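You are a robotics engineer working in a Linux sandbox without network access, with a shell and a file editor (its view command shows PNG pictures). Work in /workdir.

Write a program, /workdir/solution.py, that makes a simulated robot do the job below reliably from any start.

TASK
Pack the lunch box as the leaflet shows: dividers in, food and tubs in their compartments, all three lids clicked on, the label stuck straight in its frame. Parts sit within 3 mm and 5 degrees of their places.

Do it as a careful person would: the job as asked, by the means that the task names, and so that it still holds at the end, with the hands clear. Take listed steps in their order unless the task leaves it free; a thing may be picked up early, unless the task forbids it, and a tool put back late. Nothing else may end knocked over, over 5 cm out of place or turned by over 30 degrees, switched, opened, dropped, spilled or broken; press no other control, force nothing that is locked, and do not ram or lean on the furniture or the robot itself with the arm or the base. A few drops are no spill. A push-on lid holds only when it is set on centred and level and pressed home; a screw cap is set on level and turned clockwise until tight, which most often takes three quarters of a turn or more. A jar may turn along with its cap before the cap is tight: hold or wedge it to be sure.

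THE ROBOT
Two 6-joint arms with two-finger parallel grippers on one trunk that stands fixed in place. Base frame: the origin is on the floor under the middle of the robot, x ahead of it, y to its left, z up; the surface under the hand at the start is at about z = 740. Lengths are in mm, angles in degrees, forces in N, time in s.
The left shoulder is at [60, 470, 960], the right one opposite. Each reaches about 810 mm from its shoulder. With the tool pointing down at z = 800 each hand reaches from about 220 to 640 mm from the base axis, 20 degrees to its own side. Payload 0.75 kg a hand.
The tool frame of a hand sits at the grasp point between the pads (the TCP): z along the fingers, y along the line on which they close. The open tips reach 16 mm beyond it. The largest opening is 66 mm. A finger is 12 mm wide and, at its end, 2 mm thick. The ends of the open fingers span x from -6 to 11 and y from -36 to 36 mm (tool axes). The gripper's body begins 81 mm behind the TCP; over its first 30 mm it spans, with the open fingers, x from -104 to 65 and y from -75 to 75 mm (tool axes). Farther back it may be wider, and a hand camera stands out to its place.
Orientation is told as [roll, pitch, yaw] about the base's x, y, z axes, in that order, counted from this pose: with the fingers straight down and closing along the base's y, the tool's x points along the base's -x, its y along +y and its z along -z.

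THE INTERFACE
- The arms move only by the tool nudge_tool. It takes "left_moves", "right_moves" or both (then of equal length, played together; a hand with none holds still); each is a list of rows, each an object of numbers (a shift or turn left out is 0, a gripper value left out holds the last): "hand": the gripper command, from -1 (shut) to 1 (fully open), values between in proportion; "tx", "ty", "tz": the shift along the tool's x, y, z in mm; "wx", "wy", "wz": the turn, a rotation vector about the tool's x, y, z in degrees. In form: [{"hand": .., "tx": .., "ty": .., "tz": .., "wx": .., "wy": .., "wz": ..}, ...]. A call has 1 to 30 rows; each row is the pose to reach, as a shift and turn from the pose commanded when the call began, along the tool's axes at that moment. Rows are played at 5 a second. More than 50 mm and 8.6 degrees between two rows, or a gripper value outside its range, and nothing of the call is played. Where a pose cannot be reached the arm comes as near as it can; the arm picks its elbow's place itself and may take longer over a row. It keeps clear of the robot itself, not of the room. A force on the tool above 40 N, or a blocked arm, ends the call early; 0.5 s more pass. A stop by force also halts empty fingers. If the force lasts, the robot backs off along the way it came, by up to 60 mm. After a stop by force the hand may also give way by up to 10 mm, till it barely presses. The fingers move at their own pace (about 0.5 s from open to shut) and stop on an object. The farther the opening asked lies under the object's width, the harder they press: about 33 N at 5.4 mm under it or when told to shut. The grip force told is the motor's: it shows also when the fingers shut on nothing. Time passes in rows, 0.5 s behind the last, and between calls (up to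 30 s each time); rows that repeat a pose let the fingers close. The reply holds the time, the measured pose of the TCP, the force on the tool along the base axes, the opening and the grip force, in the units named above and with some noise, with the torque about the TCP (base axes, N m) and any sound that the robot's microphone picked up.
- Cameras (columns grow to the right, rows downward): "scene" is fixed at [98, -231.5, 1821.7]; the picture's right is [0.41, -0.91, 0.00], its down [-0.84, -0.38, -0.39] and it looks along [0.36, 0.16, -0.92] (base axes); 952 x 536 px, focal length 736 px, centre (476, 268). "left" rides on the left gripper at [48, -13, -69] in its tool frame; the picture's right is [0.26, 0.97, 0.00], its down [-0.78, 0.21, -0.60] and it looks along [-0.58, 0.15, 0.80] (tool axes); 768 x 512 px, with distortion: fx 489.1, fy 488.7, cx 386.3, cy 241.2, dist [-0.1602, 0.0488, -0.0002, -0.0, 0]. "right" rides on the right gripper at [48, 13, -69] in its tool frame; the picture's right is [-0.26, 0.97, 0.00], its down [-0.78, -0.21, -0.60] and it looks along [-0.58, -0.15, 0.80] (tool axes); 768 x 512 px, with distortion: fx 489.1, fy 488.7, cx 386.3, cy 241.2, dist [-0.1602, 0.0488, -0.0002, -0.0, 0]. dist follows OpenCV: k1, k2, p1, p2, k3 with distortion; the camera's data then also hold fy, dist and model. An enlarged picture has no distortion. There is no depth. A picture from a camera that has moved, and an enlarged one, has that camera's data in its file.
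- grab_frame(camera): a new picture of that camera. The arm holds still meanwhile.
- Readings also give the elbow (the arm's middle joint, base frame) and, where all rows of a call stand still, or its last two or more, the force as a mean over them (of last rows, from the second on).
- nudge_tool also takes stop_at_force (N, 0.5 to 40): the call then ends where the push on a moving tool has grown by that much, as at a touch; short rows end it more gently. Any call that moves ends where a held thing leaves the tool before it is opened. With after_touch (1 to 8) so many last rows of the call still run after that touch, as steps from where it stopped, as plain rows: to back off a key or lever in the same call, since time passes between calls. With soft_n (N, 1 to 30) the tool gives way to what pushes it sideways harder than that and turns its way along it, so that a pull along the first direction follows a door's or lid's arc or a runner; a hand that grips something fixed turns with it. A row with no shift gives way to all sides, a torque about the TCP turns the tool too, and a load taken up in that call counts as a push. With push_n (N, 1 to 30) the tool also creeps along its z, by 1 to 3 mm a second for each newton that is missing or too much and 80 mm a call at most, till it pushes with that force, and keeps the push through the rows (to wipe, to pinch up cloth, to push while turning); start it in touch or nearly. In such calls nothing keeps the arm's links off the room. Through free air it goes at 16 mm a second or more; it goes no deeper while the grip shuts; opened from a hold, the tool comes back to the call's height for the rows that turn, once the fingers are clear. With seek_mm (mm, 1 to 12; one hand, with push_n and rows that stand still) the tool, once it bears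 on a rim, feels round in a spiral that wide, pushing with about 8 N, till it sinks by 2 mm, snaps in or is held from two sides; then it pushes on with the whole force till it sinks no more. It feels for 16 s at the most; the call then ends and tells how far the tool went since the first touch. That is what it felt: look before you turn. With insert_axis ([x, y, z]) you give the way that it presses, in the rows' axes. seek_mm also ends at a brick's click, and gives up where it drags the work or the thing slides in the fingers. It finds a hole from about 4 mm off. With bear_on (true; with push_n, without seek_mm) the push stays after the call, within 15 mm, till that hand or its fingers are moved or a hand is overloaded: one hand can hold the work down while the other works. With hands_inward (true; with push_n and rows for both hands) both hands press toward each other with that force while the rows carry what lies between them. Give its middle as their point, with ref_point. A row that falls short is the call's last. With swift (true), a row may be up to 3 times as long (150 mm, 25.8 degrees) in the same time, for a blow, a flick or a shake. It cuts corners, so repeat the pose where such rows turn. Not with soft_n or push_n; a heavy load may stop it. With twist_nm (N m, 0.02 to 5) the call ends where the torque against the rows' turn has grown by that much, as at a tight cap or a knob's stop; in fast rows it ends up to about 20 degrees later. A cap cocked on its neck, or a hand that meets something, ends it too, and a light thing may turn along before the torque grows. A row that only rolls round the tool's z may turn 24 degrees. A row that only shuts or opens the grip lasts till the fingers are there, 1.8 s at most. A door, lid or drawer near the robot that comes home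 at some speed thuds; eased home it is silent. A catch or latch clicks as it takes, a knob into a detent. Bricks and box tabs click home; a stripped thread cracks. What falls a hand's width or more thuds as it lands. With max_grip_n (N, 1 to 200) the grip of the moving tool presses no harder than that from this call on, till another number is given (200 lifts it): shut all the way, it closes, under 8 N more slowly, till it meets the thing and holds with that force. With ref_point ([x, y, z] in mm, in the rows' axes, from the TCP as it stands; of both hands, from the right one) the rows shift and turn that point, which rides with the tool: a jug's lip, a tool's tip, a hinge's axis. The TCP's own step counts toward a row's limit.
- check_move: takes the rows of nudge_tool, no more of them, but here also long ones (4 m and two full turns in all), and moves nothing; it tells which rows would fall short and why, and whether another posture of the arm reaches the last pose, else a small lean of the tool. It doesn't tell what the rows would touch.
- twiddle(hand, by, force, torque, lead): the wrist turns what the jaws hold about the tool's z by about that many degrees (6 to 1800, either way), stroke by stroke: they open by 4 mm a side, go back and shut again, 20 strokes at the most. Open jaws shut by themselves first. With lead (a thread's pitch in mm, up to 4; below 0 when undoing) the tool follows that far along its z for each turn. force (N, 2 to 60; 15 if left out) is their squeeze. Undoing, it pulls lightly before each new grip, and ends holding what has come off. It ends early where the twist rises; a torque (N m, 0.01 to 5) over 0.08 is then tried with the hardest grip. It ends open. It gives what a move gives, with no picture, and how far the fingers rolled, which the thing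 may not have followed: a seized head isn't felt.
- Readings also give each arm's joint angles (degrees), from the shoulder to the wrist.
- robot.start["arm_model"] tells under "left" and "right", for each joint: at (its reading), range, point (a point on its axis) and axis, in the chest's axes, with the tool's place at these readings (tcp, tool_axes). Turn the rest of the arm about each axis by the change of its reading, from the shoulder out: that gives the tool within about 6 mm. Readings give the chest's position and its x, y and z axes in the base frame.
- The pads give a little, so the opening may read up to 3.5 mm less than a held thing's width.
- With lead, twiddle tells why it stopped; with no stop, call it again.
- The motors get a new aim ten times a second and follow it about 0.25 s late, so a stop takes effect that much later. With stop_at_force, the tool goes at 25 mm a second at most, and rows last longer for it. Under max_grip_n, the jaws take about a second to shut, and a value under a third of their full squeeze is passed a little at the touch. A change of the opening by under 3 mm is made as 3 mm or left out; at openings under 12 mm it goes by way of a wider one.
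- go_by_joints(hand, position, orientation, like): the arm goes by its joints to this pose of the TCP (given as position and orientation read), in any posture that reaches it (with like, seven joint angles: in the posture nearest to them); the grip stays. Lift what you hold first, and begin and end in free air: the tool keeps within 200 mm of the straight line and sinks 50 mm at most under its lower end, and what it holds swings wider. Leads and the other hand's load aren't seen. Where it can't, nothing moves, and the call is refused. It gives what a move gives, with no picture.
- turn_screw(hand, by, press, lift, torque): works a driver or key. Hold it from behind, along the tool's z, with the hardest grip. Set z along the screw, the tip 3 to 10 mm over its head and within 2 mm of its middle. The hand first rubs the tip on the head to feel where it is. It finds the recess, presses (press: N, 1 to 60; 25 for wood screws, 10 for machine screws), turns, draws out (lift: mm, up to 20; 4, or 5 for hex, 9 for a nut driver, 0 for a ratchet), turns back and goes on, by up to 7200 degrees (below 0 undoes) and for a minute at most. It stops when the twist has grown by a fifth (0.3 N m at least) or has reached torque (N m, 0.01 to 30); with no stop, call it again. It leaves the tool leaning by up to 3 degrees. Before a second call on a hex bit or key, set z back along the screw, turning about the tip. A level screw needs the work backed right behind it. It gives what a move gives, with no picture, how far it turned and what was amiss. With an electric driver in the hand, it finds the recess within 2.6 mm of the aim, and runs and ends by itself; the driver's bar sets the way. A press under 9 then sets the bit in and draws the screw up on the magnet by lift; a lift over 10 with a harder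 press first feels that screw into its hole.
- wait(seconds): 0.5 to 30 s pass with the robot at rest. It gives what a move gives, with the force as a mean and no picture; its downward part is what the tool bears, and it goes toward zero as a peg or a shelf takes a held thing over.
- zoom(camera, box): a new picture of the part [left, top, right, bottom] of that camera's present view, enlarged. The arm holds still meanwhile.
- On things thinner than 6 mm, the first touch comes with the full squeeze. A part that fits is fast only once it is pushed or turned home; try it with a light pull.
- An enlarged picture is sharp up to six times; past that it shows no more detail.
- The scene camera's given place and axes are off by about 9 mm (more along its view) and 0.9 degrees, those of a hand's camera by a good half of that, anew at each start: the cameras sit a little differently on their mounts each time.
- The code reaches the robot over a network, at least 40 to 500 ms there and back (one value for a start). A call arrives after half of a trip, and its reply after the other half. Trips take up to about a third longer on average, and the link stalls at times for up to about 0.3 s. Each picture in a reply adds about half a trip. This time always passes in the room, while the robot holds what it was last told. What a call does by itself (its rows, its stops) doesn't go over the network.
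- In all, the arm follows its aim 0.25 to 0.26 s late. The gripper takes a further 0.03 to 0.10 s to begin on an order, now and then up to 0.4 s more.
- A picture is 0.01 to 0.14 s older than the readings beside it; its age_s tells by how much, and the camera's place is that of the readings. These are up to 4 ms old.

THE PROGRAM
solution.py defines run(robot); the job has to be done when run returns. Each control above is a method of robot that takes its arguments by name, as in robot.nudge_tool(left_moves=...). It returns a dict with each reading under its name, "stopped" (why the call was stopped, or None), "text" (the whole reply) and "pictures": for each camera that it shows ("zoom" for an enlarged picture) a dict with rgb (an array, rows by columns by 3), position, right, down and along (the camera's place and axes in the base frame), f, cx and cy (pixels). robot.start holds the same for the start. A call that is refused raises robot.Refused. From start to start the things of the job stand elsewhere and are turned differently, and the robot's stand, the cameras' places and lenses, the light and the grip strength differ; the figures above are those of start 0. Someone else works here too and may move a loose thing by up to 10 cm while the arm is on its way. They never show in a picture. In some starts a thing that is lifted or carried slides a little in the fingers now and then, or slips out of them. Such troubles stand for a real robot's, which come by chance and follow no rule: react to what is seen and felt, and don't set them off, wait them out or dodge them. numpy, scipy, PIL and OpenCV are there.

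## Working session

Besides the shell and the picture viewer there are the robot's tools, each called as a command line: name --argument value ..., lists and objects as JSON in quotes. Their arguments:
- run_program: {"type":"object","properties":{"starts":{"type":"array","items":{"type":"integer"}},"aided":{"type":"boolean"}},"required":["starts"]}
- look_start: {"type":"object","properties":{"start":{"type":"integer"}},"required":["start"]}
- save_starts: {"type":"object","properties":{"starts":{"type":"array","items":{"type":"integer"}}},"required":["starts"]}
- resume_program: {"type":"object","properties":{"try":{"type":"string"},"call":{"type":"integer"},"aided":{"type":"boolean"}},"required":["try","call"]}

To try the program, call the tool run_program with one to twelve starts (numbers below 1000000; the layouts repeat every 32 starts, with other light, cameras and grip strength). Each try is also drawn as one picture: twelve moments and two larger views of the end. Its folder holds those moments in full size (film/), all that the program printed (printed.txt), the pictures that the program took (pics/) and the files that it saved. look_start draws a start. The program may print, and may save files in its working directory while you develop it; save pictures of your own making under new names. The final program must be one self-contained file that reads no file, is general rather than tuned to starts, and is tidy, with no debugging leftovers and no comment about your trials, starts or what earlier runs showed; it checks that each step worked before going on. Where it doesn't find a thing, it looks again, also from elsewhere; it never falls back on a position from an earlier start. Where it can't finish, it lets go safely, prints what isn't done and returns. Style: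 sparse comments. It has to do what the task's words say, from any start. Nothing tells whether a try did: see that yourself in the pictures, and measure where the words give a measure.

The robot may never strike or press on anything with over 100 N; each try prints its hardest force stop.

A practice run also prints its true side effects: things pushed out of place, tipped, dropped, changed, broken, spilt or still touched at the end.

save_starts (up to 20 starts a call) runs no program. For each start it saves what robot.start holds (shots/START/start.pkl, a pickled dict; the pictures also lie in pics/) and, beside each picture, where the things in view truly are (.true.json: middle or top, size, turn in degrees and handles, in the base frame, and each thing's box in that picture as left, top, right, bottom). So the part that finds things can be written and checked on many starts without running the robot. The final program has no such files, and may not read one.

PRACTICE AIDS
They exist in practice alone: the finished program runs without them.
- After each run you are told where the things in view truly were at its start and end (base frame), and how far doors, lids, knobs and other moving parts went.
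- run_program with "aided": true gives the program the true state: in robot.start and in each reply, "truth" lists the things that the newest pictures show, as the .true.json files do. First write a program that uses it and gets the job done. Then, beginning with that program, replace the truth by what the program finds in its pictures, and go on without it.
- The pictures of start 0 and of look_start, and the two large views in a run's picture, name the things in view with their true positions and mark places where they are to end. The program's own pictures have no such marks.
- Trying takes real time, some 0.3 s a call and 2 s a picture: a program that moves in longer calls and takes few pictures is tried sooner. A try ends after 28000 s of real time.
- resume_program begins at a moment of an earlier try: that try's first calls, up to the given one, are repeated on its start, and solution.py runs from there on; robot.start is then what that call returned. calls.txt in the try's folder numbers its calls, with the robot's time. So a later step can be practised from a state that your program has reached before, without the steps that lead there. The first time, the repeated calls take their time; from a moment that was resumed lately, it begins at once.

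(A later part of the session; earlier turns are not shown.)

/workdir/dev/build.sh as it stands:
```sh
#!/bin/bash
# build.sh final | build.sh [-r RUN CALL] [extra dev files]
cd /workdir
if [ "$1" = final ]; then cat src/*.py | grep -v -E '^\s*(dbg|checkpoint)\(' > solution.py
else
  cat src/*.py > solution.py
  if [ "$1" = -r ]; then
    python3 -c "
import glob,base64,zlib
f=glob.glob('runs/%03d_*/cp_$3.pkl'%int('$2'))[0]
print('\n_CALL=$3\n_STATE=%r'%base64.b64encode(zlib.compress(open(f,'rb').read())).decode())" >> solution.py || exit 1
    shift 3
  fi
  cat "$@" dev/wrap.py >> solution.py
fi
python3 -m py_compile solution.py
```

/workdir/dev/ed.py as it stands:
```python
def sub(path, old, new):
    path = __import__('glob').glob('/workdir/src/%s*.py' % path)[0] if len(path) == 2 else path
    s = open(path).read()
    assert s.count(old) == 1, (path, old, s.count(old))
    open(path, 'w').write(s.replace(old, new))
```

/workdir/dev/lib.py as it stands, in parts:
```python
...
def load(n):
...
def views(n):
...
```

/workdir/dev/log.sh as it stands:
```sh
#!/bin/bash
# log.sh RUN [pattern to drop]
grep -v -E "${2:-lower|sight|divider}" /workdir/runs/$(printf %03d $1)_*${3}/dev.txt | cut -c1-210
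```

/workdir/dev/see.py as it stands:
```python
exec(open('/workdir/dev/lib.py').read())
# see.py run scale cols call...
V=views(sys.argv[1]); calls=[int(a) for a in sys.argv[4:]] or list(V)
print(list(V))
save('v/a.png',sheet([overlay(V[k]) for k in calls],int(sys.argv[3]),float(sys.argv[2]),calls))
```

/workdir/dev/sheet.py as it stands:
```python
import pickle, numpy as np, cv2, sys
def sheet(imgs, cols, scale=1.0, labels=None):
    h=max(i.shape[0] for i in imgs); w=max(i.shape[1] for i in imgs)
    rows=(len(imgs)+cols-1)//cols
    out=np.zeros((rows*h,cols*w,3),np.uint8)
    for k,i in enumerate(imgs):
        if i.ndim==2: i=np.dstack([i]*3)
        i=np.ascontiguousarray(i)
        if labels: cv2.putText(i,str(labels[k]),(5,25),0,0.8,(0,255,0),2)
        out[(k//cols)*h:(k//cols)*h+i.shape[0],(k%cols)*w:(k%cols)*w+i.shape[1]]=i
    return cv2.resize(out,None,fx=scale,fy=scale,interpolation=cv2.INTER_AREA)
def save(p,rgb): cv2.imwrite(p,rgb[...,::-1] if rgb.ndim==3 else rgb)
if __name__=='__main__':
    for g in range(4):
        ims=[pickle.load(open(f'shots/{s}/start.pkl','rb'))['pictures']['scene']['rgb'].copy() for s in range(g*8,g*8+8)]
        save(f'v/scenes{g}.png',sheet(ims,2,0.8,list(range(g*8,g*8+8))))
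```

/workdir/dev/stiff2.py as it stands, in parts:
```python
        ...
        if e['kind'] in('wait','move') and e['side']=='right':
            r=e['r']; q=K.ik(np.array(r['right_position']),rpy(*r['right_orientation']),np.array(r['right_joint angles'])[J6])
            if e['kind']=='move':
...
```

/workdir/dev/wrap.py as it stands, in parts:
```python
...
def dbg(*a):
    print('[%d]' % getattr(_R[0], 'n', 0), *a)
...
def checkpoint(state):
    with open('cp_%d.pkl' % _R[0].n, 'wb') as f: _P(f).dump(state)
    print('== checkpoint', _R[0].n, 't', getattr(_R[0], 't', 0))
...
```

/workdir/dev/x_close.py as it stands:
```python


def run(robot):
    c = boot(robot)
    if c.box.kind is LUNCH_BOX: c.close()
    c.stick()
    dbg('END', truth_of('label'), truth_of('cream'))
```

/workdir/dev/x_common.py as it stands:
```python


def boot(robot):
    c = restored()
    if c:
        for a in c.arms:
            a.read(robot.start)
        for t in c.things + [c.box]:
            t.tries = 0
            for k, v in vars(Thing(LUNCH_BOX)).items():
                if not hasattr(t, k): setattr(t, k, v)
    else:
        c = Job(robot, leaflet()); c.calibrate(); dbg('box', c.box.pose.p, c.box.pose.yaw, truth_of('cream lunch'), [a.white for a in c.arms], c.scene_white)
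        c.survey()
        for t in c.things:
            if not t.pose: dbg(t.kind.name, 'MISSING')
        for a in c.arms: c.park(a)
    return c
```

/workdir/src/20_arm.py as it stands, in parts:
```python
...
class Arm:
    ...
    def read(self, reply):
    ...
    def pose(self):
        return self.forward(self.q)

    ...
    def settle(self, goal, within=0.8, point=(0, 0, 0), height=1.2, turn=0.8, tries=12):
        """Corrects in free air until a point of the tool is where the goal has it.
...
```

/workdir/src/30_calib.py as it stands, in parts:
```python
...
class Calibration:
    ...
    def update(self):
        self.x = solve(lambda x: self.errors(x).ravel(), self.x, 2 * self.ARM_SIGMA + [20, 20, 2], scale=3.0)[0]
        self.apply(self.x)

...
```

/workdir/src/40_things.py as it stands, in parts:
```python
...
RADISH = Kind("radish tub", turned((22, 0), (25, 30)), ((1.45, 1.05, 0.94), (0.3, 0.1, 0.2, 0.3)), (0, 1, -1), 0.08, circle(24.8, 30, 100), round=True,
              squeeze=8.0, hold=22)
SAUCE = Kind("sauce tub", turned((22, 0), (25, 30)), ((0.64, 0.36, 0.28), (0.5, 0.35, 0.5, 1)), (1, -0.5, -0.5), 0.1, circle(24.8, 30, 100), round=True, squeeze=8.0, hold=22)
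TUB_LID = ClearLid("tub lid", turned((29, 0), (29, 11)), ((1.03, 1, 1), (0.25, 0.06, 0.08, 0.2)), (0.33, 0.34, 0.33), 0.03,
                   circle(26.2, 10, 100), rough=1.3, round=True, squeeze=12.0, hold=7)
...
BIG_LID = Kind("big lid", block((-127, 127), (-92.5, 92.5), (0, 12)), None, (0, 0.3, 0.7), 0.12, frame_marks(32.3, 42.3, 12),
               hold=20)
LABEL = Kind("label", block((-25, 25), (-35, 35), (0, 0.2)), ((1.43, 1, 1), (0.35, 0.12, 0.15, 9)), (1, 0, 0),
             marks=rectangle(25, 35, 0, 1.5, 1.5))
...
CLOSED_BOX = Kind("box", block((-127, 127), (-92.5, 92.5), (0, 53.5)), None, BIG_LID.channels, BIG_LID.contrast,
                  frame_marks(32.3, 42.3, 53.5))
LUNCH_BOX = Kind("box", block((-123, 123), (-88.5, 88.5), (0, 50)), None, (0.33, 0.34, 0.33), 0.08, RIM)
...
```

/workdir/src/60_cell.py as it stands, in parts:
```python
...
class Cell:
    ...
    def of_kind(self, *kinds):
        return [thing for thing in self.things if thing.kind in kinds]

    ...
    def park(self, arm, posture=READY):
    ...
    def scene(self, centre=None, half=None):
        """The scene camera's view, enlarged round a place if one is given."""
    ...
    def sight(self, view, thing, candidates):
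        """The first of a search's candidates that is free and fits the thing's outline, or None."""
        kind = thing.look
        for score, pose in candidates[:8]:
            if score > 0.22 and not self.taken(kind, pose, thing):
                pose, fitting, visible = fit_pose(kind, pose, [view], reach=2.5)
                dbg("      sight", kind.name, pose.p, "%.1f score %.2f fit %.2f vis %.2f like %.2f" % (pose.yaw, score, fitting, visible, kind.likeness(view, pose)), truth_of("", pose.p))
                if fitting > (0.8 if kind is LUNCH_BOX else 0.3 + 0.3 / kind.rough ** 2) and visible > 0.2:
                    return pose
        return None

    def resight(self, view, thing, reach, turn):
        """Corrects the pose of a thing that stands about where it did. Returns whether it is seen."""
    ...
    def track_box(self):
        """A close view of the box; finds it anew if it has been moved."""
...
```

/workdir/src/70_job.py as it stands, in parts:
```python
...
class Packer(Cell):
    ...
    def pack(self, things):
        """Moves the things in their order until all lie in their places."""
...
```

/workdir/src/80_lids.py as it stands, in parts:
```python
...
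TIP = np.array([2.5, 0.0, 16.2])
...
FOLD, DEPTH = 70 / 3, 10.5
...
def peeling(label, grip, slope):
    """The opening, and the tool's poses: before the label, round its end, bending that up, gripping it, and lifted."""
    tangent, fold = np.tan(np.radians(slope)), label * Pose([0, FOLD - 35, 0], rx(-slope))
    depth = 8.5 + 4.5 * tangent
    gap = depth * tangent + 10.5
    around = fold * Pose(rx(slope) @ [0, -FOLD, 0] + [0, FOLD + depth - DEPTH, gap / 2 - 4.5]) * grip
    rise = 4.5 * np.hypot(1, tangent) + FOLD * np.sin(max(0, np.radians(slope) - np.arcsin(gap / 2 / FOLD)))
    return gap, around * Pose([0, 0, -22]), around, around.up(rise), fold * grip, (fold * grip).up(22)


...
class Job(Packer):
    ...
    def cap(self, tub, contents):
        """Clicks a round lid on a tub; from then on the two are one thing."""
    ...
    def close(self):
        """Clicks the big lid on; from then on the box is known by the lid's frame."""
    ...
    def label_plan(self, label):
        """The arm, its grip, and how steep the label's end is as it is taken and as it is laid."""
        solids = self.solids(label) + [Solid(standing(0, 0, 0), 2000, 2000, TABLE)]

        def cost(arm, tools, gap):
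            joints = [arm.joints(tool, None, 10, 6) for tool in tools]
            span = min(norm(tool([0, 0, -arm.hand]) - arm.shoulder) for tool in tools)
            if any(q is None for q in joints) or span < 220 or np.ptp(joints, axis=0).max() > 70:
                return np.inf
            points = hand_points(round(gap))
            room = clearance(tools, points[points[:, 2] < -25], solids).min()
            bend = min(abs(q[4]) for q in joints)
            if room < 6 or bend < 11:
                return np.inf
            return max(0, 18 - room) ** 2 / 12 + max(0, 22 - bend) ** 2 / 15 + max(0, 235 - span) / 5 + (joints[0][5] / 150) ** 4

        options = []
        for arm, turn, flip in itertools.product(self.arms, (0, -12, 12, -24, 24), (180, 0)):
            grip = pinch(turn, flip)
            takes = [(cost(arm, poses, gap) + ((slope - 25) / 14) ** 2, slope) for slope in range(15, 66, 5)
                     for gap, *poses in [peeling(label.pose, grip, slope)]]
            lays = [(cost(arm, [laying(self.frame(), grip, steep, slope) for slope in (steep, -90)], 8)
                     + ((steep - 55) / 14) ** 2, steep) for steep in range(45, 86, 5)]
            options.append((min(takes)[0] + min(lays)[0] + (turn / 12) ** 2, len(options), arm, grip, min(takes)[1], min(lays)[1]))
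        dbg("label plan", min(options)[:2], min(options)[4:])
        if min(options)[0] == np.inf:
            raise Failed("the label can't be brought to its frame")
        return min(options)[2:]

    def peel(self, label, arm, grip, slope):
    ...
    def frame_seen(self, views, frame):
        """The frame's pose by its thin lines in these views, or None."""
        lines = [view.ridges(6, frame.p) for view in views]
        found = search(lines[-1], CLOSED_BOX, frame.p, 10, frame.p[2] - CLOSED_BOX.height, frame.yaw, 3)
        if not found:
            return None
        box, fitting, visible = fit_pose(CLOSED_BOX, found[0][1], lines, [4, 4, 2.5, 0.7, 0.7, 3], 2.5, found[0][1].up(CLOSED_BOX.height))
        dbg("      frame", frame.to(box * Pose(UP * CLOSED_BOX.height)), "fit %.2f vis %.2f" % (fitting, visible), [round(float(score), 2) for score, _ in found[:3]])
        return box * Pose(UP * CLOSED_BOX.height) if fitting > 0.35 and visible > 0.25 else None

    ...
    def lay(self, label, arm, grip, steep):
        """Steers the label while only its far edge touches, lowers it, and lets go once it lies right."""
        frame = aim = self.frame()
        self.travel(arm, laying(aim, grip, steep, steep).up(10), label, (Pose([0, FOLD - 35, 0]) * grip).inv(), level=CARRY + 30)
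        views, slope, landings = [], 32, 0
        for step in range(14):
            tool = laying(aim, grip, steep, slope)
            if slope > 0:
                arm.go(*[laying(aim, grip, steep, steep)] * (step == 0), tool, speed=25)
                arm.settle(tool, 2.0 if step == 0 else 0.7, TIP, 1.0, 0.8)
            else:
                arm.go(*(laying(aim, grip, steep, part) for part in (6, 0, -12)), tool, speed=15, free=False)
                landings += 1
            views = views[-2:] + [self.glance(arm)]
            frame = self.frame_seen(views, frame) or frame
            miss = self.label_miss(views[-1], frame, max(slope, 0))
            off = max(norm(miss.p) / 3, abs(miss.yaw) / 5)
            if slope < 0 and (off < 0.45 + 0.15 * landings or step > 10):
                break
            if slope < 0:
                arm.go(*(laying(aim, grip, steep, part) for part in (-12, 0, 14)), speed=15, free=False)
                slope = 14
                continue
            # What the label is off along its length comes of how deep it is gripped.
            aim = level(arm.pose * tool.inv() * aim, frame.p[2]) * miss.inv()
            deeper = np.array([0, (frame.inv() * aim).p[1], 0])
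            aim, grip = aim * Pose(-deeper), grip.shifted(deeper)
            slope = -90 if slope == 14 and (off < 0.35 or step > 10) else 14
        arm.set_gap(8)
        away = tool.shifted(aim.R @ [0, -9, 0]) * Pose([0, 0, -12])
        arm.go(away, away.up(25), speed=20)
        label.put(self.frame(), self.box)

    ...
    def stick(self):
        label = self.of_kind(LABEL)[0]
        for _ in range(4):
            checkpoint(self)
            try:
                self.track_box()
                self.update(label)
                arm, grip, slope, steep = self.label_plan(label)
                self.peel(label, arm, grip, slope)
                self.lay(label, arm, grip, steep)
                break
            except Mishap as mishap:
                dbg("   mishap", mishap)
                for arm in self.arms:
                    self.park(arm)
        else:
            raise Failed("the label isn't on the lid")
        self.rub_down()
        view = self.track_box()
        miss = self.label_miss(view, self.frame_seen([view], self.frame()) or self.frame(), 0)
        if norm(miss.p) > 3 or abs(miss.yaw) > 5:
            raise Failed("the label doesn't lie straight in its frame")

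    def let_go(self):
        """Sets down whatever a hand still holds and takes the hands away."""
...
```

```bash
cd /workdir && python3 dev/see.py 34 0.6 4 107 112 114 124; python3 - <<'E'
exec(open('/workdir/dev/lib.py').read())
L=load(34)
for i in (15,16,17): print(L[i][2]['right_joint angles'], L[i][2]['text'][:300].replace('\n',' | '))
print([t for t in views(34)[124].truth if 'label' in t['name']])
E
```

```text
[102, 103, 107, 112, 114, 124, 126, 127, 128, 129]
[36.2, 5.3, 0.0, 136.3, 35.0, -13.6, -87.3] time_s: 281.7 | left_position: [278.2, 530.2, 1069.6] | left_orientation: [-0.5, -0.6, 15.1] | left_ft_force: [0.8, 0.0, -0.5] | left_ft_torque: [0.01, -0.01, -0.01] | left_width: 66.0 | left_finger_force: 0.1 | left_joint angles: [-15.9, -25.5, 0.0, 113.1, 0.5, 91.9, -0.8] | left_elbow: [-11.9, 448.9, 1255.9] | righ
[45.7, 1.8, 0.0, 130.6, 0.6, 13.1, -49.4] time_s: 284.1 | left_position: [278.2, 530.2, 1069.7] | left_orientation: [-0.5, -0.6, 15.1] | left_ft_force: [0.2, 1.2, 1.4] | left_ft_torque: [-0.01, -0.01, 0.02] | left_width: 66.0 | left_finger_force: 0.0 | left_joint angles: [-15.9, -25.5, 0.0, 113.1, 0.5, 91.9, -0.8] | left_elbow: [-11.9, 448.9, 1255.9] | right
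[58.6, 12.1, 0.0, 123.7, -52.4, 37.6, 9.6] time_s: 287.9 | left_position: [278.2, 530.2, 1069.7] | left_orientation: [-0.5, -0.6, 15.1] | left_ft_force: [0.6, -1.1, 0.4] | left_ft_torque: [-0.01, -0.02, -0.01] | left_width: 66.0 | left_finger_force: 0.0 | left_joint angles: [-15.9, -25.5, 0.0, 113.1, 0.5, 91.9, -0.8] | left_elbow: [-11.9, 448.9, 1255.9] | rig
[{'name': 'lunch box label', 'centre': [358.0, -180.0, 816.0], 'size': [50.0, 70.0, 0.0], 'yaw': -86.0, 'tilt': 40, 'foot_top_z': [793.0, 839.0]}]
```

View /workdir/v/a.png

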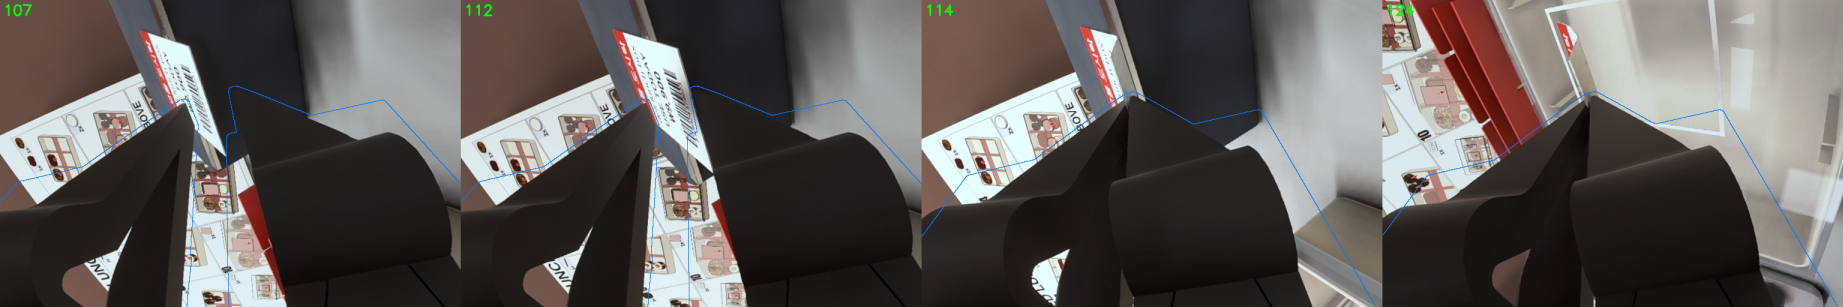

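```bash
cd /workdir && python3 - <<'E'
exec(open('dev/ed.py').read())
sub('80','np.arcsin(gap / 2 / FOLD)','np.arcsin(min(1, gap / 2 / FOLD))')
sub('80','range(15, 66, 5)','range(15, 56, 5)')
sub('80','((steep - 55) / 14) ** 2, steep) for steep in range(45, 86, 5)]','((steep - 55 - flip / 30) / 14) ** 2, steep) for steep in range(55, 86, 5)]')
sub('80','views, slope, landings = [], 32, 0','views, slope, landings = [], steep - 40, 0')
sub('80','slope = -90 if slope == 14 and (off < 0.35 or step > 10) else 14','slope = -90 if slope < 18 and (off < 0.35 or step > 10) else 14')
sub('80','arm.settle(tool, 2.0 if step == 0 else 0.7, TIP, 1.0, 0.8)','arm.settle(tool, 0.7 if step else 2.0, TIP, 1.2, 0.8)')
sub('80','''        label = self.of_kind(LABEL)[0]
        for _ in range(4):
            checkpoint(self)
            try:
                self.track_box()
                self.update(label)
                arm, grip, slope, steep = self.label_plan(label)
                self.peel(label, arm, grip, slope)
                self.lay(label, arm, grip, steep)
                break
            except Mishap as mishap:
                dbg("   mishap", mishap)
                for arm in self.arms:
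                    self.park(arm)
''','''        label, peeled = self.of_kind(LABEL)[0], False
        for _ in range(4):
            checkpoint(self)
            try:
                self.track_box()
                peeled = peeled and not self.resight(self.scene(label.pose.p, 90), label, 8, 4)
                if not peeled:
                    self.update(label)
                    arm, grip, slope, steep = self.label_plan(label)
                    self.peel(label, arm, grip, slope)
                    peeled = True
                self.lay(label, arm, grip, steep)
                break
            except Mishap as mishap:
                dbg("   mishap", mishap)
                self.park(self.right)
                self.park(self.left)
''')
sub('60','0.8 if kind is LUNCH_BOX else','0.8 if kind in (LUNCH_BOX, CLOSED_BOX, LABEL) else')
E
dev/build.sh -r 33 101 dev/x_common.py dev/x_close.py
```

```text
(no output)
```

resume_program --try "runs/033_start2" --call 101 --aided true

```text
start 2: the program ran to its end; ended at 397 s after 83 calls; force stops 0; side effects: none; picture: runs/035_start2/film.png
truly, at the start (base frame, mm): cream lunch box middle [348.0, -179.0, 765.0], turned -86.0 degrees; long divider middle [564.0, -134.0, 766.0], turned -89.0 degrees; short divider middle [494.0, -136.0, 766.0], turned -89.0 degrees; short divider middle [529.0, -135.0, 766.0], turned -89.0 degrees; small croquette middle [323.0, 278.0, 759.0], turned -85.0 degrees; glazed rib middle [332.0, 178.0, 758.0], turned -85.0 degrees; rice roll slice middle [340.0, 83.0, 755.0], turned -85.0 degrees; rice roll slice middle [264.0, 77.0, 755.0], turned -85.0 degrees; chicken bite middle [245.0, 276.0, 758.0], turned -85.0 degrees; chicken bite middle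 [251.0, 209.0, 758.0], turned -85.0 degrees; chicken bite middle [256.0, 142.0, 758.0], turned -85.0 degrees; radish tub middle [486.0, 236.0, 755.0], turned 91.0 degrees; sauce tub middle [589.0, 236.0, 755.0], turned -17.0 degrees; lunch box label middle [482.0, -386.0, 815.0], turned -101.0 degrees; round tub lid middle [452.0, 28.0, 745.0], turned -165.0 degrees; round tub lid middle [547.0, 131.0, 745.0], turned 150.0 degrees
truly, at the end (base frame, mm): cream lunch box middle [346.0, -181.0, 765.0], turned -86.0 degrees; long divider middle [564.0, -134.0, 766.0], turned -89.0 degrees; short divider middle [494.0, -136.0, 766.0], turned -89.0 degrees; short divider middle [529.0, -135.0, 766.0], turned -89.0 degrees; small croquette middle [323.0, 278.0, 759.0], turned -85.0 degrees; glazed rib middle [332.0, 178.0, 758.0], turned -85.0 degrees; rice roll slice middle [340.0, 83.0, 755.0], turned -85.0 degrees; rice roll slice middle [264.0, 77.0, 755.0], turned -85.0 degrees; chicken bite middle [245.0, 276.0, 758.0], turned -85.0 degrees; chicken bite middle [251.0, 209.0, 758.0], turned -85.0 degrees; chicken bite middle [256.0, 142.0, 758.0], turned -85.0 degrees; radish tub middle [486.0, 236.0, 755.0], turned 91.0 degrees; sauce tub middle [589.0, 236.0, 755.0], turned -17.0 degrees; lunch box label middle [346.0, -181.0, 793.0], turned -86.0 degrees; round tub lid middle [452.0, 28.0, 745.0], turned -165.0 degrees; round tub lid middle [547.0, 131.0, 745.0], turned 150.0 degrees
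```

```bash
cd /workdir && dev/log.sh 35 "lower|File|\^|self\.|hook|sight" | cut -c1-230; dev/build.sh -r 33 104 dev/x_common.py dev/x_close.py
```

```text
== checkpoint 101 t 0
[103] label plan (np.float64(0.598551520819111), 0) (30, 60)
[107]    label [-2.12  1.52  0.05  0.3  -0.05  0.03] fit 0.98 vis 0.82 [([482.0, -386.0, 815.0], -101.0, 0)]
[112]    pinch [-1.63 -1.61 -4.09 -0.59  0.79  0.2 ] 17.0 [([482.0, -386.0, 815.0], -101.0, 0)]
[114]    pinched [ 0.81 -1.71 -0.46 -0.43  0.14 -0.13] 0.2 [([484.0, -386.0, 821.0], -101.0, 0)]
[122]       frame [ 0.49  0.4  -0.71  0.06 -0.85 -0.1 ] fit 0.82 vis 0.51 [0.48, 0.27, 0.23]
[122]       band [-3.13  1.48  0.  ] -0.4 tilt 17 fit 0.99 vis 0.71 [([356.0, -177.0, 813.0], -86.0, 33)] [([347.0, -181.0, 765.0], -86.0, 0)]
[127]       frame [-1.34 -0.56  2.81  0.07  2.08  0.39] fit 0.85 vis 0.55 [0.51, 0.33, 0.21]
[127]       band [1.34 0.17 0.  ] -0.2 tilt 13 fit 1.00 vis 0.70 [([355.0, -182.0, 812.0], -86.0, 30)] [([347.0, -181.0, 765.0], -86.0, 0)]
[129]       frame [ 0.55  0.26 -1.32 -0.03 -1.01 -0.21] fit 0.81 vis 0.57 [0.46, 0.3, 0.23]
[129]       band [ 0.41 -1.5   0.  ] 0.4 tilt 17 fit 1.00 vis 0.70 [([353.0, -181.0, 813.0], -85.0, 33)] [([347.0, -181.0, 765.0], -86.0, 0)]
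[136]       frame [ 0.85  0.3  -0.97 -0.07 -0.54 -0.09] fit 0.82 vis 0.61 [0.51, 0.36, 0.22]
[136]       band [-0.06  0.5   0.  ] 1.2 tilt 11 fit 1.00 vis 0.70 [([355.0, -180.0, 812.0], -85.0, 30)] [([347.0, -181.0, 765.0], -86.0, 0)]
[138]       frame [ 0.74  0.21 -1.26  0.01 -0.86 -0.11] fit 0.81 vis 0.60 [0.48, 0.31]
[138]       band [1.5 2.1 0. ] -1.1 tilt 0 fit 1.00 vis 0.72 [([354.0, -182.0, 804.0], -87.0, 1)] [([347.0, -181.0, 765.0], -86.0, 0)]
[142]       frame [ 0.14  0.01 -0.13  0.02 -0.1  -0.04] fit 0.61 vis 0.60 [0.43, 0.32, 0.24]
[142]       band [0.75 1.56 0.  ] -0.6 tilt 10 fit 1.00 vis 0.72 [([356.0, -182.0, 811.0], -87.0, 29)] [([346.0, -181.0, 765.0], -86.0, 0)]
[149]       frame [-3.52 -1.45  4.61  0.16  3.03  0.77] fit 0.86 vis 0.57 [0.47, 0.33, 0.21]
[149]       band [-0.95  0.8   0.  ] 1.2 tilt 13 fit 1.00 vis 0.68 [([355.0, -180.0, 812.0], -85.0, 31)] [([346.0, -181.0, 765.0], -86.0, 0)]
[159]       frame [ 3.09  1.26 -5.59 -0.34 -3.97 -0.79] fit 0.86 vis 0.60 [0.4, 0.29, 0.23]
[159]       band [ 1.   -1.86  0.  ] -0.9 tilt 16 fit 1.00 vis 0.71 [([352.0, -183.0, 813.0], -87.0, 33)] [([346.0, -181.0, 765.0], -86.0, 0)]
[166]       frame [ 0.02  0.14  0.01 -0.04 -0.01 -0.03] fit 0.86 vis 0.60 [0.45, 0.31, 0.27]
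[166]       band [0.49 2.95 0.  ] 0.6 tilt 8 fit 1.00 vis 0.72 [([356.0, -181.0, 811.0], -85.0, 29)] [([346.0, -181.0, 765.0], -86.0, 0)]
[172]       frame [-0.27 -0.2   0.43  0.06  0.39  0.08] fit 0.86 vis 0.61 [0.42, 0.31, 0.29]
[172]       band [0.2  0.62 0.  ] 0.9 tilt 14 fit 1.00 vis 0.70 [([354.0, -181.0, 812.0], -85.0, 30)] [([346.0, -181.0, 765.0], -86.0, 0)]
[174]       frame [-2.05 -0.73  3.73  0.22  2.6   0.51] fit 0.81 vis 0.60 [0.48, 0.28, 0.19]
[174]       band [-0.33  0.95  0.  ] -0.3 tilt 4 fit 1.00 vis 0.71 [([352.0, -181.0, 804.0], -86.0, 1)] [([346.0, -181.0, 765.0], -86.0, 0)]
[184]       frame [ 0.26 -0.07 -1.7  -0.07  0.15 -0.03] fit 1.00 vis 1.00 [0.76, 0.49, 0.33]
[184]       band [0.29 0.04 0.  ] 0.4 tilt 1 fit 1.00 vis 1.00 [([346.0, -181.0, 793.0], -86.0, 0)] [([346.0, -181.0, 765.0], -86.0, 0)]
[184] END [([346.0, -181.0, 793.0], -86.0, 0)] [([346.0, -181.0, 765.0], -86.0, 0)]
real 231 s, cpu 5 s, sim 396.4
```

resume_program --try "runs/033_start31" --call 104 --aided true

```text
start 31: the program ran to its end; ended at 327 s after 48 calls; force stops 0; side effects: none; picture: runs/036_start31/film.png
truly, at the start (base frame, mm): cream lunch box middle [313.0, -39.0, 765.0], turned -91.0 degrees; long divider middle [588.0, -81.0, 766.0], turned -88.0 degrees; short divider middle [518.0, -84.0, 766.0], turned -88.0 degrees; short divider middle [553.0, -82.0, 766.0], turned -88.0 degrees; small croquette middle [295.0, 384.0, 759.0], turned -84.0 degrees; glazed rib middle [306.0, 285.0, 758.0], turned -84.0 degrees; rice roll slice middle [316.0, 190.0, 755.0], turned -84.0 degrees; rice roll slice middle [241.0, 182.0, 755.0], turned -84.0 degrees; chicken bite middle [217.0, 380.0, 758.0], turned -84.0 degrees;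 chicken bite middle [224.0, 313.0, 758.0], turned -84.0 degrees; chicken bite middle [232.0, 246.0, 758.0], turned -84.0 degrees; radish tub middle [539.0, 278.0, 755.0], turned -69.0 degrees; sauce tub middle [457.0, 340.0, 755.0], turned -73.0 degrees; lunch box label middle [447.0, -345.0, 815.0], turned -73.0 degrees; round tub lid middle [545.0, 97.0, 745.0], turned 8.0 degrees; round tub lid middle [430.0, 184.0, 745.0], turned -163.0 degrees
truly, at the end (base frame, mm): cream lunch box middle [308.0, -45.0, 765.0], turned -91.0 degrees; long divider middle [588.0, -81.0, 766.0], turned -88.0 degrees; short divider middle [518.0, -84.0, 766.0], turned -88.0 degrees; short divider middle [553.0, -82.0, 766.0], turned -88.0 degrees; small croquette middle [295.0, 384.0, 759.0], turned -84.0 degrees; glazed rib middle [306.0, 285.0, 758.0], turned -84.0 degrees; rice roll slice middle [316.0, 190.0, 755.0], turned -84.0 degrees; rice roll slice middle [241.0, 182.0, 755.0], turned -84.0 degrees; chicken bite middle [217.0, 380.0, 758.0], turned -84.0 degrees; chicken bite middle [224.0, 313.0, 758.0], turned -84.0 degrees; chicken bite middle [232.0, 246.0, 758.0], turned -84.0 degrees; radish tub middle [539.0, 278.0, 755.0], turned -69.0 degrees; sauce tub middle [457.0, 340.0, 755.0], turned -73.0 degrees; lunch box label middle [308.0, -44.0, 793.0], turned -90.0 degrees; round tub lid middle [545.0, 97.0, 745.0], turned 8.0 degrees; round tub lid middle [430.0, 184.0, 745.0], turned -163.0 degrees
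```

```bash
cd /workdir && dev/log.sh 36 "lower|File|\^|self\.|hook|sight" | cut -c1-230
```

```text
== checkpoint 104 t 0
[106] label plan (np.float64(4.394040338181256), 4) (45, 70)
[110]    label [-6.56 -0.11 -0.67 -0.38 -0.22  0.01] fit 0.99 vis 0.89 [([447.0, -345.0, 815.0], -73.0, 0)]
[114]    pinch [-1.33  1.25 -2.28 -0.07  0.16  0.42] 23.2 [([447.0, -345.0, 817.0], -73.0, 0)]
[116]    pinched [ 0.33  1.34 -0.3  -0.1   0.04  0.22] 0.0 [([450.0, -344.0, 824.0], -73.0, 0)]
[125]       frame [-0.21  1.27  0.98  0.13  0.01  0.17] fit 0.99 vis 0.59 [0.61, 0.33, 0.31]
[125]       band [1.9  1.28 0.  ] -1.0 tilt 26 fit 1.00 vis 1.00 [([326.0, -45.0, 818.0], -92.0, 45)] [([313.0, -43.0, 765.0], -91.0, 0)]
[131]       frame [-0.    0.36 -0.26  0.14 -0.13  0.09] fit 0.82 vis 0.58 [0.52, 0.32]
[131]       band [-0.37  0.46  0.  ] 0.0 tilt 11 fit 1.00 vis 1.00 [([323.0, -43.0, 813.0], -91.0, 35)] [([313.0, -43.0, 765.0], -91.0, 0)]
[133]       frame [-0.07  0.31 -0.16 -0.26 -0.38 -0.25] fit 0.83 vis 0.61 [0.55, 0.27]
[133]       band [0.81 1.76 0.  ] 0.4 tilt 0 fit 1.00 vis 0.97 [([322.0, -44.0, 804.0], -91.0, 0)] [([313.0, -43.0, 765.0], -91.0, 0)]
[137]       frame [-2.37 -1.03  1.88 -1.04 -0.26 -0.31] fit 0.58 vis 0.60 [0.51, 0.32]
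[137]       band [-0.97  1.93  0.  ] 0.0 tilt 10 fit 1.00 vis 1.00 [([323.0, -42.0, 813.0], -91.0, 33)] [([311.0, -43.0, 765.0], -91.0, 0)]
[141]       frame [ 0.01  0.84 -1.43  0.87  0.51  0.38] fit 0.73 vis 0.60 [0.56, 0.31]
[141]       band [ 0.18 -0.09  0.  ] 0.1 tilt 15 fit 1.00 vis 1.00 [([320.0, -43.0, 814.0], -91.0, 35)] [([311.0, -43.0, 765.0], -91.0, 0)]
[143]       frame [ 0.01  0.19 -0.19  0.08 -0.12  0.05] fit 0.83 vis 0.60 [0.52, 0.32, 0.27]
[143]       band [-0.49  0.17  0.  ] 0.5 tilt 0 fit 1.00 vis 0.97 [([318.0, -42.0, 804.0], -91.0, 0)] [([311.0, -43.0, 765.0], -91.0, 0)]
[152]       frame [ 0.2   0.06 -0.66 -0.16 -0.06 -0.01] fit 1.00 vis 1.00 [0.76, 0.41, 0.32]
[152]       band [-0.47  0.3   0.  ] 0.2 tilt 1 fit 1.00 vis 1.00 [([308.0, -44.0, 793.0], -90.0, 0)] [([308.0, -45.0, 765.0], -91.0, 0)]
[152] END [([308.0, -44.0, 793.0], -90.0, 0)] [([308.0, -45.0, 765.0], -91.0, 0)]
real 138 s, cpu 3 s, sim 326.9
```

```bash
cd /workdir && python3 - <<'E'
exec(open('dev/ed.py').read())
sub('80','lines, [4, 4, 2.5, 0.7, 0.7, 3], 2.5','lines, [4, 4, 1, 0.02, 0.02, 3], 2.5')
sub('80','off < 0.45 + 0.15 * landings','off < 0.55 + 0.1 * landings')
E
cat > dev/x_all.py <<'E'


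def run(robot):
    c = boot(robot)
    try:
        contents = [t for t in c.things if t.kind not in (TUB_LID, BIG_LID, LABEL)]
        if c.box.kind is LUNCH_BOX:
            c.pack(contents)
            for tub in c.of_kind(RADISH, SAUCE): c.cap(tub, contents)
            c.close()
        c.stick()
        print('DONE')
    except (Failed, robot.Refused) as reason:
        print('FAILED', reason); _tb.print_exc(file=_sys.stdout); c.let_go()
E
dev/build.sh dev/x_common.py dev/x_all.py
```

```text
(no output)
```

run_program --starts '[0,2,8,31]' --aided true

```text
start 0: the program ran to its end; ended at 823 s after 342 calls; force stops 0; side effects: lb short1 on the floor; picture: runs/037_start0/film.png
truly, at the start (base frame, mm): cream lunch box middle [429.0, -148.0, 765.0], turned -93.0 degrees; long divider middle [673.0, -144.0, 766.0], turned -76.0 degrees; short divider middle [605.0, -161.0, 766.0], turned -76.0 degrees; short divider middle [639.0, -153.0, 766.0], turned -76.0 degrees; small croquette middle [427.0, 293.0, 759.0], turned -94.0 degrees; glazed rib middle [419.0, 194.0, 758.0], turned -94.0 degrees; rice roll slice middle [412.0, 99.0, 755.0], turned -94.0 degrees; rice roll slice middle [336.0, 105.0, 755.0], turned -94.0 degrees; chicken bite middle [350.0, 304.0, 758.0], turned -94.0 degrees; chicken bite middle [345.0, 237.0, 758.0], turned -94.0 degrees; chicken bite middle [339.0, 170.0, 758.0], turned -94.0 degrees; radish tub middle [718.0, 197.0, 755.0], turned 111.0 degrees; sauce tub middle [574.0, 187.0, 755.0], turned 140.0 degrees; lunch box label middle [577.0, -442.0, 815.0], turned -83.0 degrees; round tub lid middle [609.0, 66.0, 745.0], turned 114.0 degrees; round tub lid middle [578.0, 283.0, 745.0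], turned -166.0 degrees
truly, at the end (base frame, mm): cream lunch box middle [426.0, -157.0, 765.0], turned -93.0 degrees; long divider middle [426.0, -157.0, 764.0], turned -93.0 degrees; short divider middle [374.0, -331.0, 1.0], turned -61.0 degrees; short divider middle [427.0, -117.0, 764.0], turned -3.0 degrees; small croquette middle [472.0, -80.0, 759.0], turned -93.0 degrees; glazed rib middle [468.0, -157.0, 758.0], turned -92.0 degrees; rice roll slice middle [412.0, 99.0, 755.0], turned -94.0 degrees; rice roll slice middle [336.0, 105.0, 755.0], turned -94.0 degrees; chicken bite middle [350.0, 304.0, 758.0], turned -94.0 degrees; chicken bite middle [345.0, 237.0, 758.0], turned -94.0 degrees; chicken bite middle [484.0, -222.0, 758.0], turned -169.0 degrees; radish tub middle [718.0, 197.0, 755.0], turned 111.0 degrees; sauce tub middle [574.0, 187.0, 755.0], turned 140.0 degrees; lunch box label middle [577.0, -442.0, 815.0], turned -83.0 degrees; round tub lid middle [609.0, 66.0, 745.0], turned 114.0 degrees; round tub lid middle [578.0, 283.0, 745.0], turned -166.0 degrees

start 2: the program ran to its end; ended at 1243 s after 481 calls; force stops 0; side effects: none; picture: runs/037_start2/film.png
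truly, at the start (base frame, mm): cream lunch box middle [348.0, -179.0, 765.0], turned -86.0 degrees; long divider middle [564.0, -134.0, 766.0], turned -89.0 degrees; short divider middle [494.0, -136.0, 766.0], turned -89.0 degrees; short divider middle [529.0, -135.0, 766.0], turned -89.0 degrees; small croquette middle [323.0, 278.0, 759.0], turned -85.0 degrees; glazed rib middle [332.0, 178.0, 758.0], turned -85.0 degrees; rice roll slice middle [340.0, 83.0, 755.0], turned -85.0 degrees; rice roll slice middle [264.0, 77.0, 755.0], turned -85.0 degrees; chicken bite middle [245.0, 276.0, 758.0], turned -85.0 degrees; chicken bite middle [251.0, 209.0, 758.0], turned -85.0 degrees; chicken bite middle [256.0, 142.0, 758.0], turned -85.0 degrees; radish tub middle [486.0, 236.0, 755.0], turned 91.0 degrees; sauce tub middle [589.0, 236.0, 755.0], turned -17.0 degrees; lunch box label middle [482.0, -386.0, 815.0], turned -101.0 degrees; round tub lid middle [452.0, 28.0, 745.0], turned -165.0 degrees; round tub lid middle [547.0, 131.0, 745.0], turned 150.0 degrees
truly, at the end (base frame, mm): cream lunch box middle [352.0, -178.0, 765.0], turned -87.0 degrees; long divider middle [352.0, -178.0, 764.0], turned -87.0 degrees; short divider middle [354.0, -218.0, 764.0], turned -177.0 degrees; short divider middle [350.0, -137.0, 764.0], turned -177.0 degrees; small croquette middle [391.0, -96.0, 759.0], turned -87.0 degrees; glazed rib middle [395.0, -174.0, 758.0], turned -86.0 degrees; rice roll slice middle [324.0, -100.0, 755.0], turned -142.0 degrees; rice roll slice middle [285.0, -101.0, 755.0], turned -60.0 degrees; chicken bite middle [381.0, -256.0, 758.0], turned -142.0 degrees; chicken bite middle [421.0, -274.0, 758.0], turned -96.0 degrees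; chicken bite middle [418.0, -235.0, 758.0], turned -157.0 degrees; radish tub middle [310.0, -180.0, 759.0], turned 49.0 degrees; sauce tub middle [589.0, 236.0, 755.0], turned -17.0 degrees; lunch box label middle [482.0, -386.0, 815.0], turned -101.0 degrees; round tub lid middle [452.0, 28.0, 745.0], turned -165.0 degrees; round tub lid middle [547.0, 131.0, 745.0], turned 150.0 degrees

start 8: the program ran to its end; ended at 975 s after 555 calls; force stops 0; side effects: none; picture: runs/037_start8/film.png
truly, at the start (base frame, mm): cream lunch box middle [366.0, -174.0, 765.0], turned -8.0 degrees; long divider middle [602.0, -125.0, 766.0], turned -90.0 degrees; short divider middle [532.0, -125.0, 766.0], turned -90.0 degrees; short divider middle [567.0, -125.0, 766.0], turned -90.0 degrees; small croquette middle [350.0, 251.0, 759.0], turned -89.0 degrees; glazed rib middle [351.0, 151.0, 758.0], turned -89.0 degrees; rice roll slice middle [352.0, 55.0, 755.0], turned -89.0 degrees; rice roll slice middle [276.0, 55.0, 755.0], turned -89.0 degrees; chicken bite middle [272.0, 254.0, 758.0], turned -89.0 degrees; chicken bite middle [272.0, 187.0, 758.0], turned -89.0 degrees; chicken bite middle [273.0, 120.0, 758.0], turned -89.0 degrees; radish tub middle [476.0, 39.0, 755.0], turned 63.0 degrees; sauce tub middle [579.0, 37.0, 755.0], turned 1.0 degrees; lunch box label middle [486.0, -459.0, 815.0], turned -79.0 degrees; round tub lid middle [733.0, 214.0, 745.0], turned -175.0 degrees; round tub lid middle [599.0, 274.0, 745.0], turned 104.0 degrees
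truly, at the end (base frame, mm): cream lunch box middle [370.0, -175.0, 765.0], turned -8.0 degrees; long divider middle [370.0, -175.0, 764.0], turned -8.0 degrees; short divider middle [410.0, -181.0, 764.0], turned -98.0 degrees; short divider middle [330.0, -177.0, 787.0], turned -98.0 degrees; small croquette middle [297.0, -123.0, 759.0], turned -8.0 degrees; glazed rib middle [377.0, -134.0, 758.0], turned -8.0 degrees; rice roll slice middle [287.0, -188.0, 755.0], turned -98.0 degrees; rice roll slice middle [283.0, -227.0, 755.0], turned -112.0 degrees; chicken bite middle [478.0, -129.0, 758.0], turned 172.0 degrees; chicken bite middle [453.0, -161.0, 758.0], turned -126.0 degrees; chicken bite middle [439.0, -123.0, 758.0], turned -117.0 degrees; radish tub middle [364.0, -218.0, 759.0], turned 25.0 degrees; sauce tub middle [579.0, 37.0, 755.0], turned 1.0 degrees; lunch box label middle [486.0, -459.0, 815.0], turned -79.0 degrees; round tub lid middle [733.0, 214.0, 745.0], turned -175.0 degrees; round tub lid middle [599.0, 274.0, 745.0], turned 104.0 degrees

start 31: the program ran to its end; ended at 1047 s after 457 calls; force stops 0; side effects: none; picture: runs/037_start31/film.png
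truly, at the start (base frame, mm): cream lunch box middle [313.0, -39.0, 765.0], turned -91.0 degrees; long divider middle [588.0, -81.0, 766.0], turned -88.0 degrees; short divider middle [518.0, -84.0, 766.0], turned -88.0 degrees; short divider middle [553.0, -82.0, 766.0], turned -88.0 degrees; small croquette middle [295.0, 384.0, 759.0], turned -84.0 degrees; glazed rib middle [306.0, 285.0, 758.0], turned -84.0 degrees; rice roll slice middle [316.0, 190.0, 755.0], turned -84.0 degrees; rice roll slice middle [241.0, 182.0, 755.0], turned -84.0 degrees; chicken bite middle [217.0, 380.0, 758.0], turned -84.0 degrees; chicken bite middle [224.0, 313.0, 758.0], turned -84.0 degrees; chicken bite middle [232.0, 246.0, 758.0], turned -84.0 degrees; radish tub middle [539.0, 278.0, 755.0], turned -69.0 degrees; sauce tub middle [457.0, 340.0, 755.0], turned -73.0 degrees; lunch box label middle [447.0, -345.0, 815.0], turned -73.0 degrees; round tub lid middle [545.0, 97.0, 745.0], turned 8.0 degrees; round tub lid middle [430.0, 184.0, 745.0], turned -163.0 degrees
truly, at the end (base frame, mm): cream lunch box middle [333.0, -26.0, 765.0], turned -89.0 degrees; long divider middle [333.0, -26.0, 764.0], turned -89.0 degrees; short divider middle [334.0, -67.0, 764.0], turned 1.0 degrees; short divider middle [333.0, 14.0, 764.0], turned -179.0 degrees; small croquette middle [376.0, 53.0, 759.0], turned -89.0 degrees; glazed rib middle [377.0, -24.0, 758.0], turned -89.0 degrees; rice roll slice middle [316.0, 190.0, 755.0], turned -84.0 degrees; rice roll slice middle [241.0, 182.0, 755.0], turned -84.0 degrees; chicken bite middle [217.0, 380.0, 758.0], turned -84.0 degrees; chicken bite middle [403.0, -124.0, 757.0], turned 87.0 degrees; chicken bite middle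 [398.0, -86.0, 758.0], turned -54.0 degrees; radish tub middle [539.0, 278.0, 755.0], turned -69.0 degrees; sauce tub middle [457.0, 340.0, 755.0], turned -73.0 degrees; lunch box label middle [447.0, -345.0, 815.0], turned -73.0 degrees; round tub lid middle [545.0, 97.0, 745.0], turned 8.0 degrees; round tub lid middle [430.0, 184.0, 745.0], turned -163.0 degrees
```

```bash
cd /workdir && ls runs | tail -8 && wc -l src/*.py && cat dev/log.sh && cat dev/build.sh
```

```text
033_start31
034_start2
035_start2
036_start31
037_start0
037_start2
037_start31
037_start8
  283 src/10_core.py
  254 src/20_arm.py
  218 src/30_calib.py
  267 src/40_things.py
  160 src/50_plan.py
  273 src/60_cell.py
  269 src/70_job.py
  295 src/80_lids.py
 2019 total
#!/bin/bash
# log.sh RUN [pattern to drop]
grep -v -E "${2:-lower|sight|divider}" /workdir/runs/$(printf %03d $1)_*${3}/dev.txt | cut -c1-210
#!/bin/bash
# build.sh final | build.sh [-r RUN CALL] [extra dev files]
cd /workdir
if [ "$1" = final ]; then cat src/*.py | grep -v -E '^\s*(dbg|checkpoint)\(' > solution.py
else
  cat src/*.py > solution.py
  if [ "$1" = -r ]; then
    python3 -c "
import glob,base64,zlib
f=glob.glob('runs/%03d_*/cp_$3.pkl'%int('$2'))[0]
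print('\n_CALL=$3\n_STATE=%r'%base64.b64encode(zlib.compress(open(f,'rb').read())).decode())" >> solution.py || exit 1
    shift 3
  fi
  cat "$@" dev/wrap.py >> solution.py
fi
python3 -m py_compile solution.py
```

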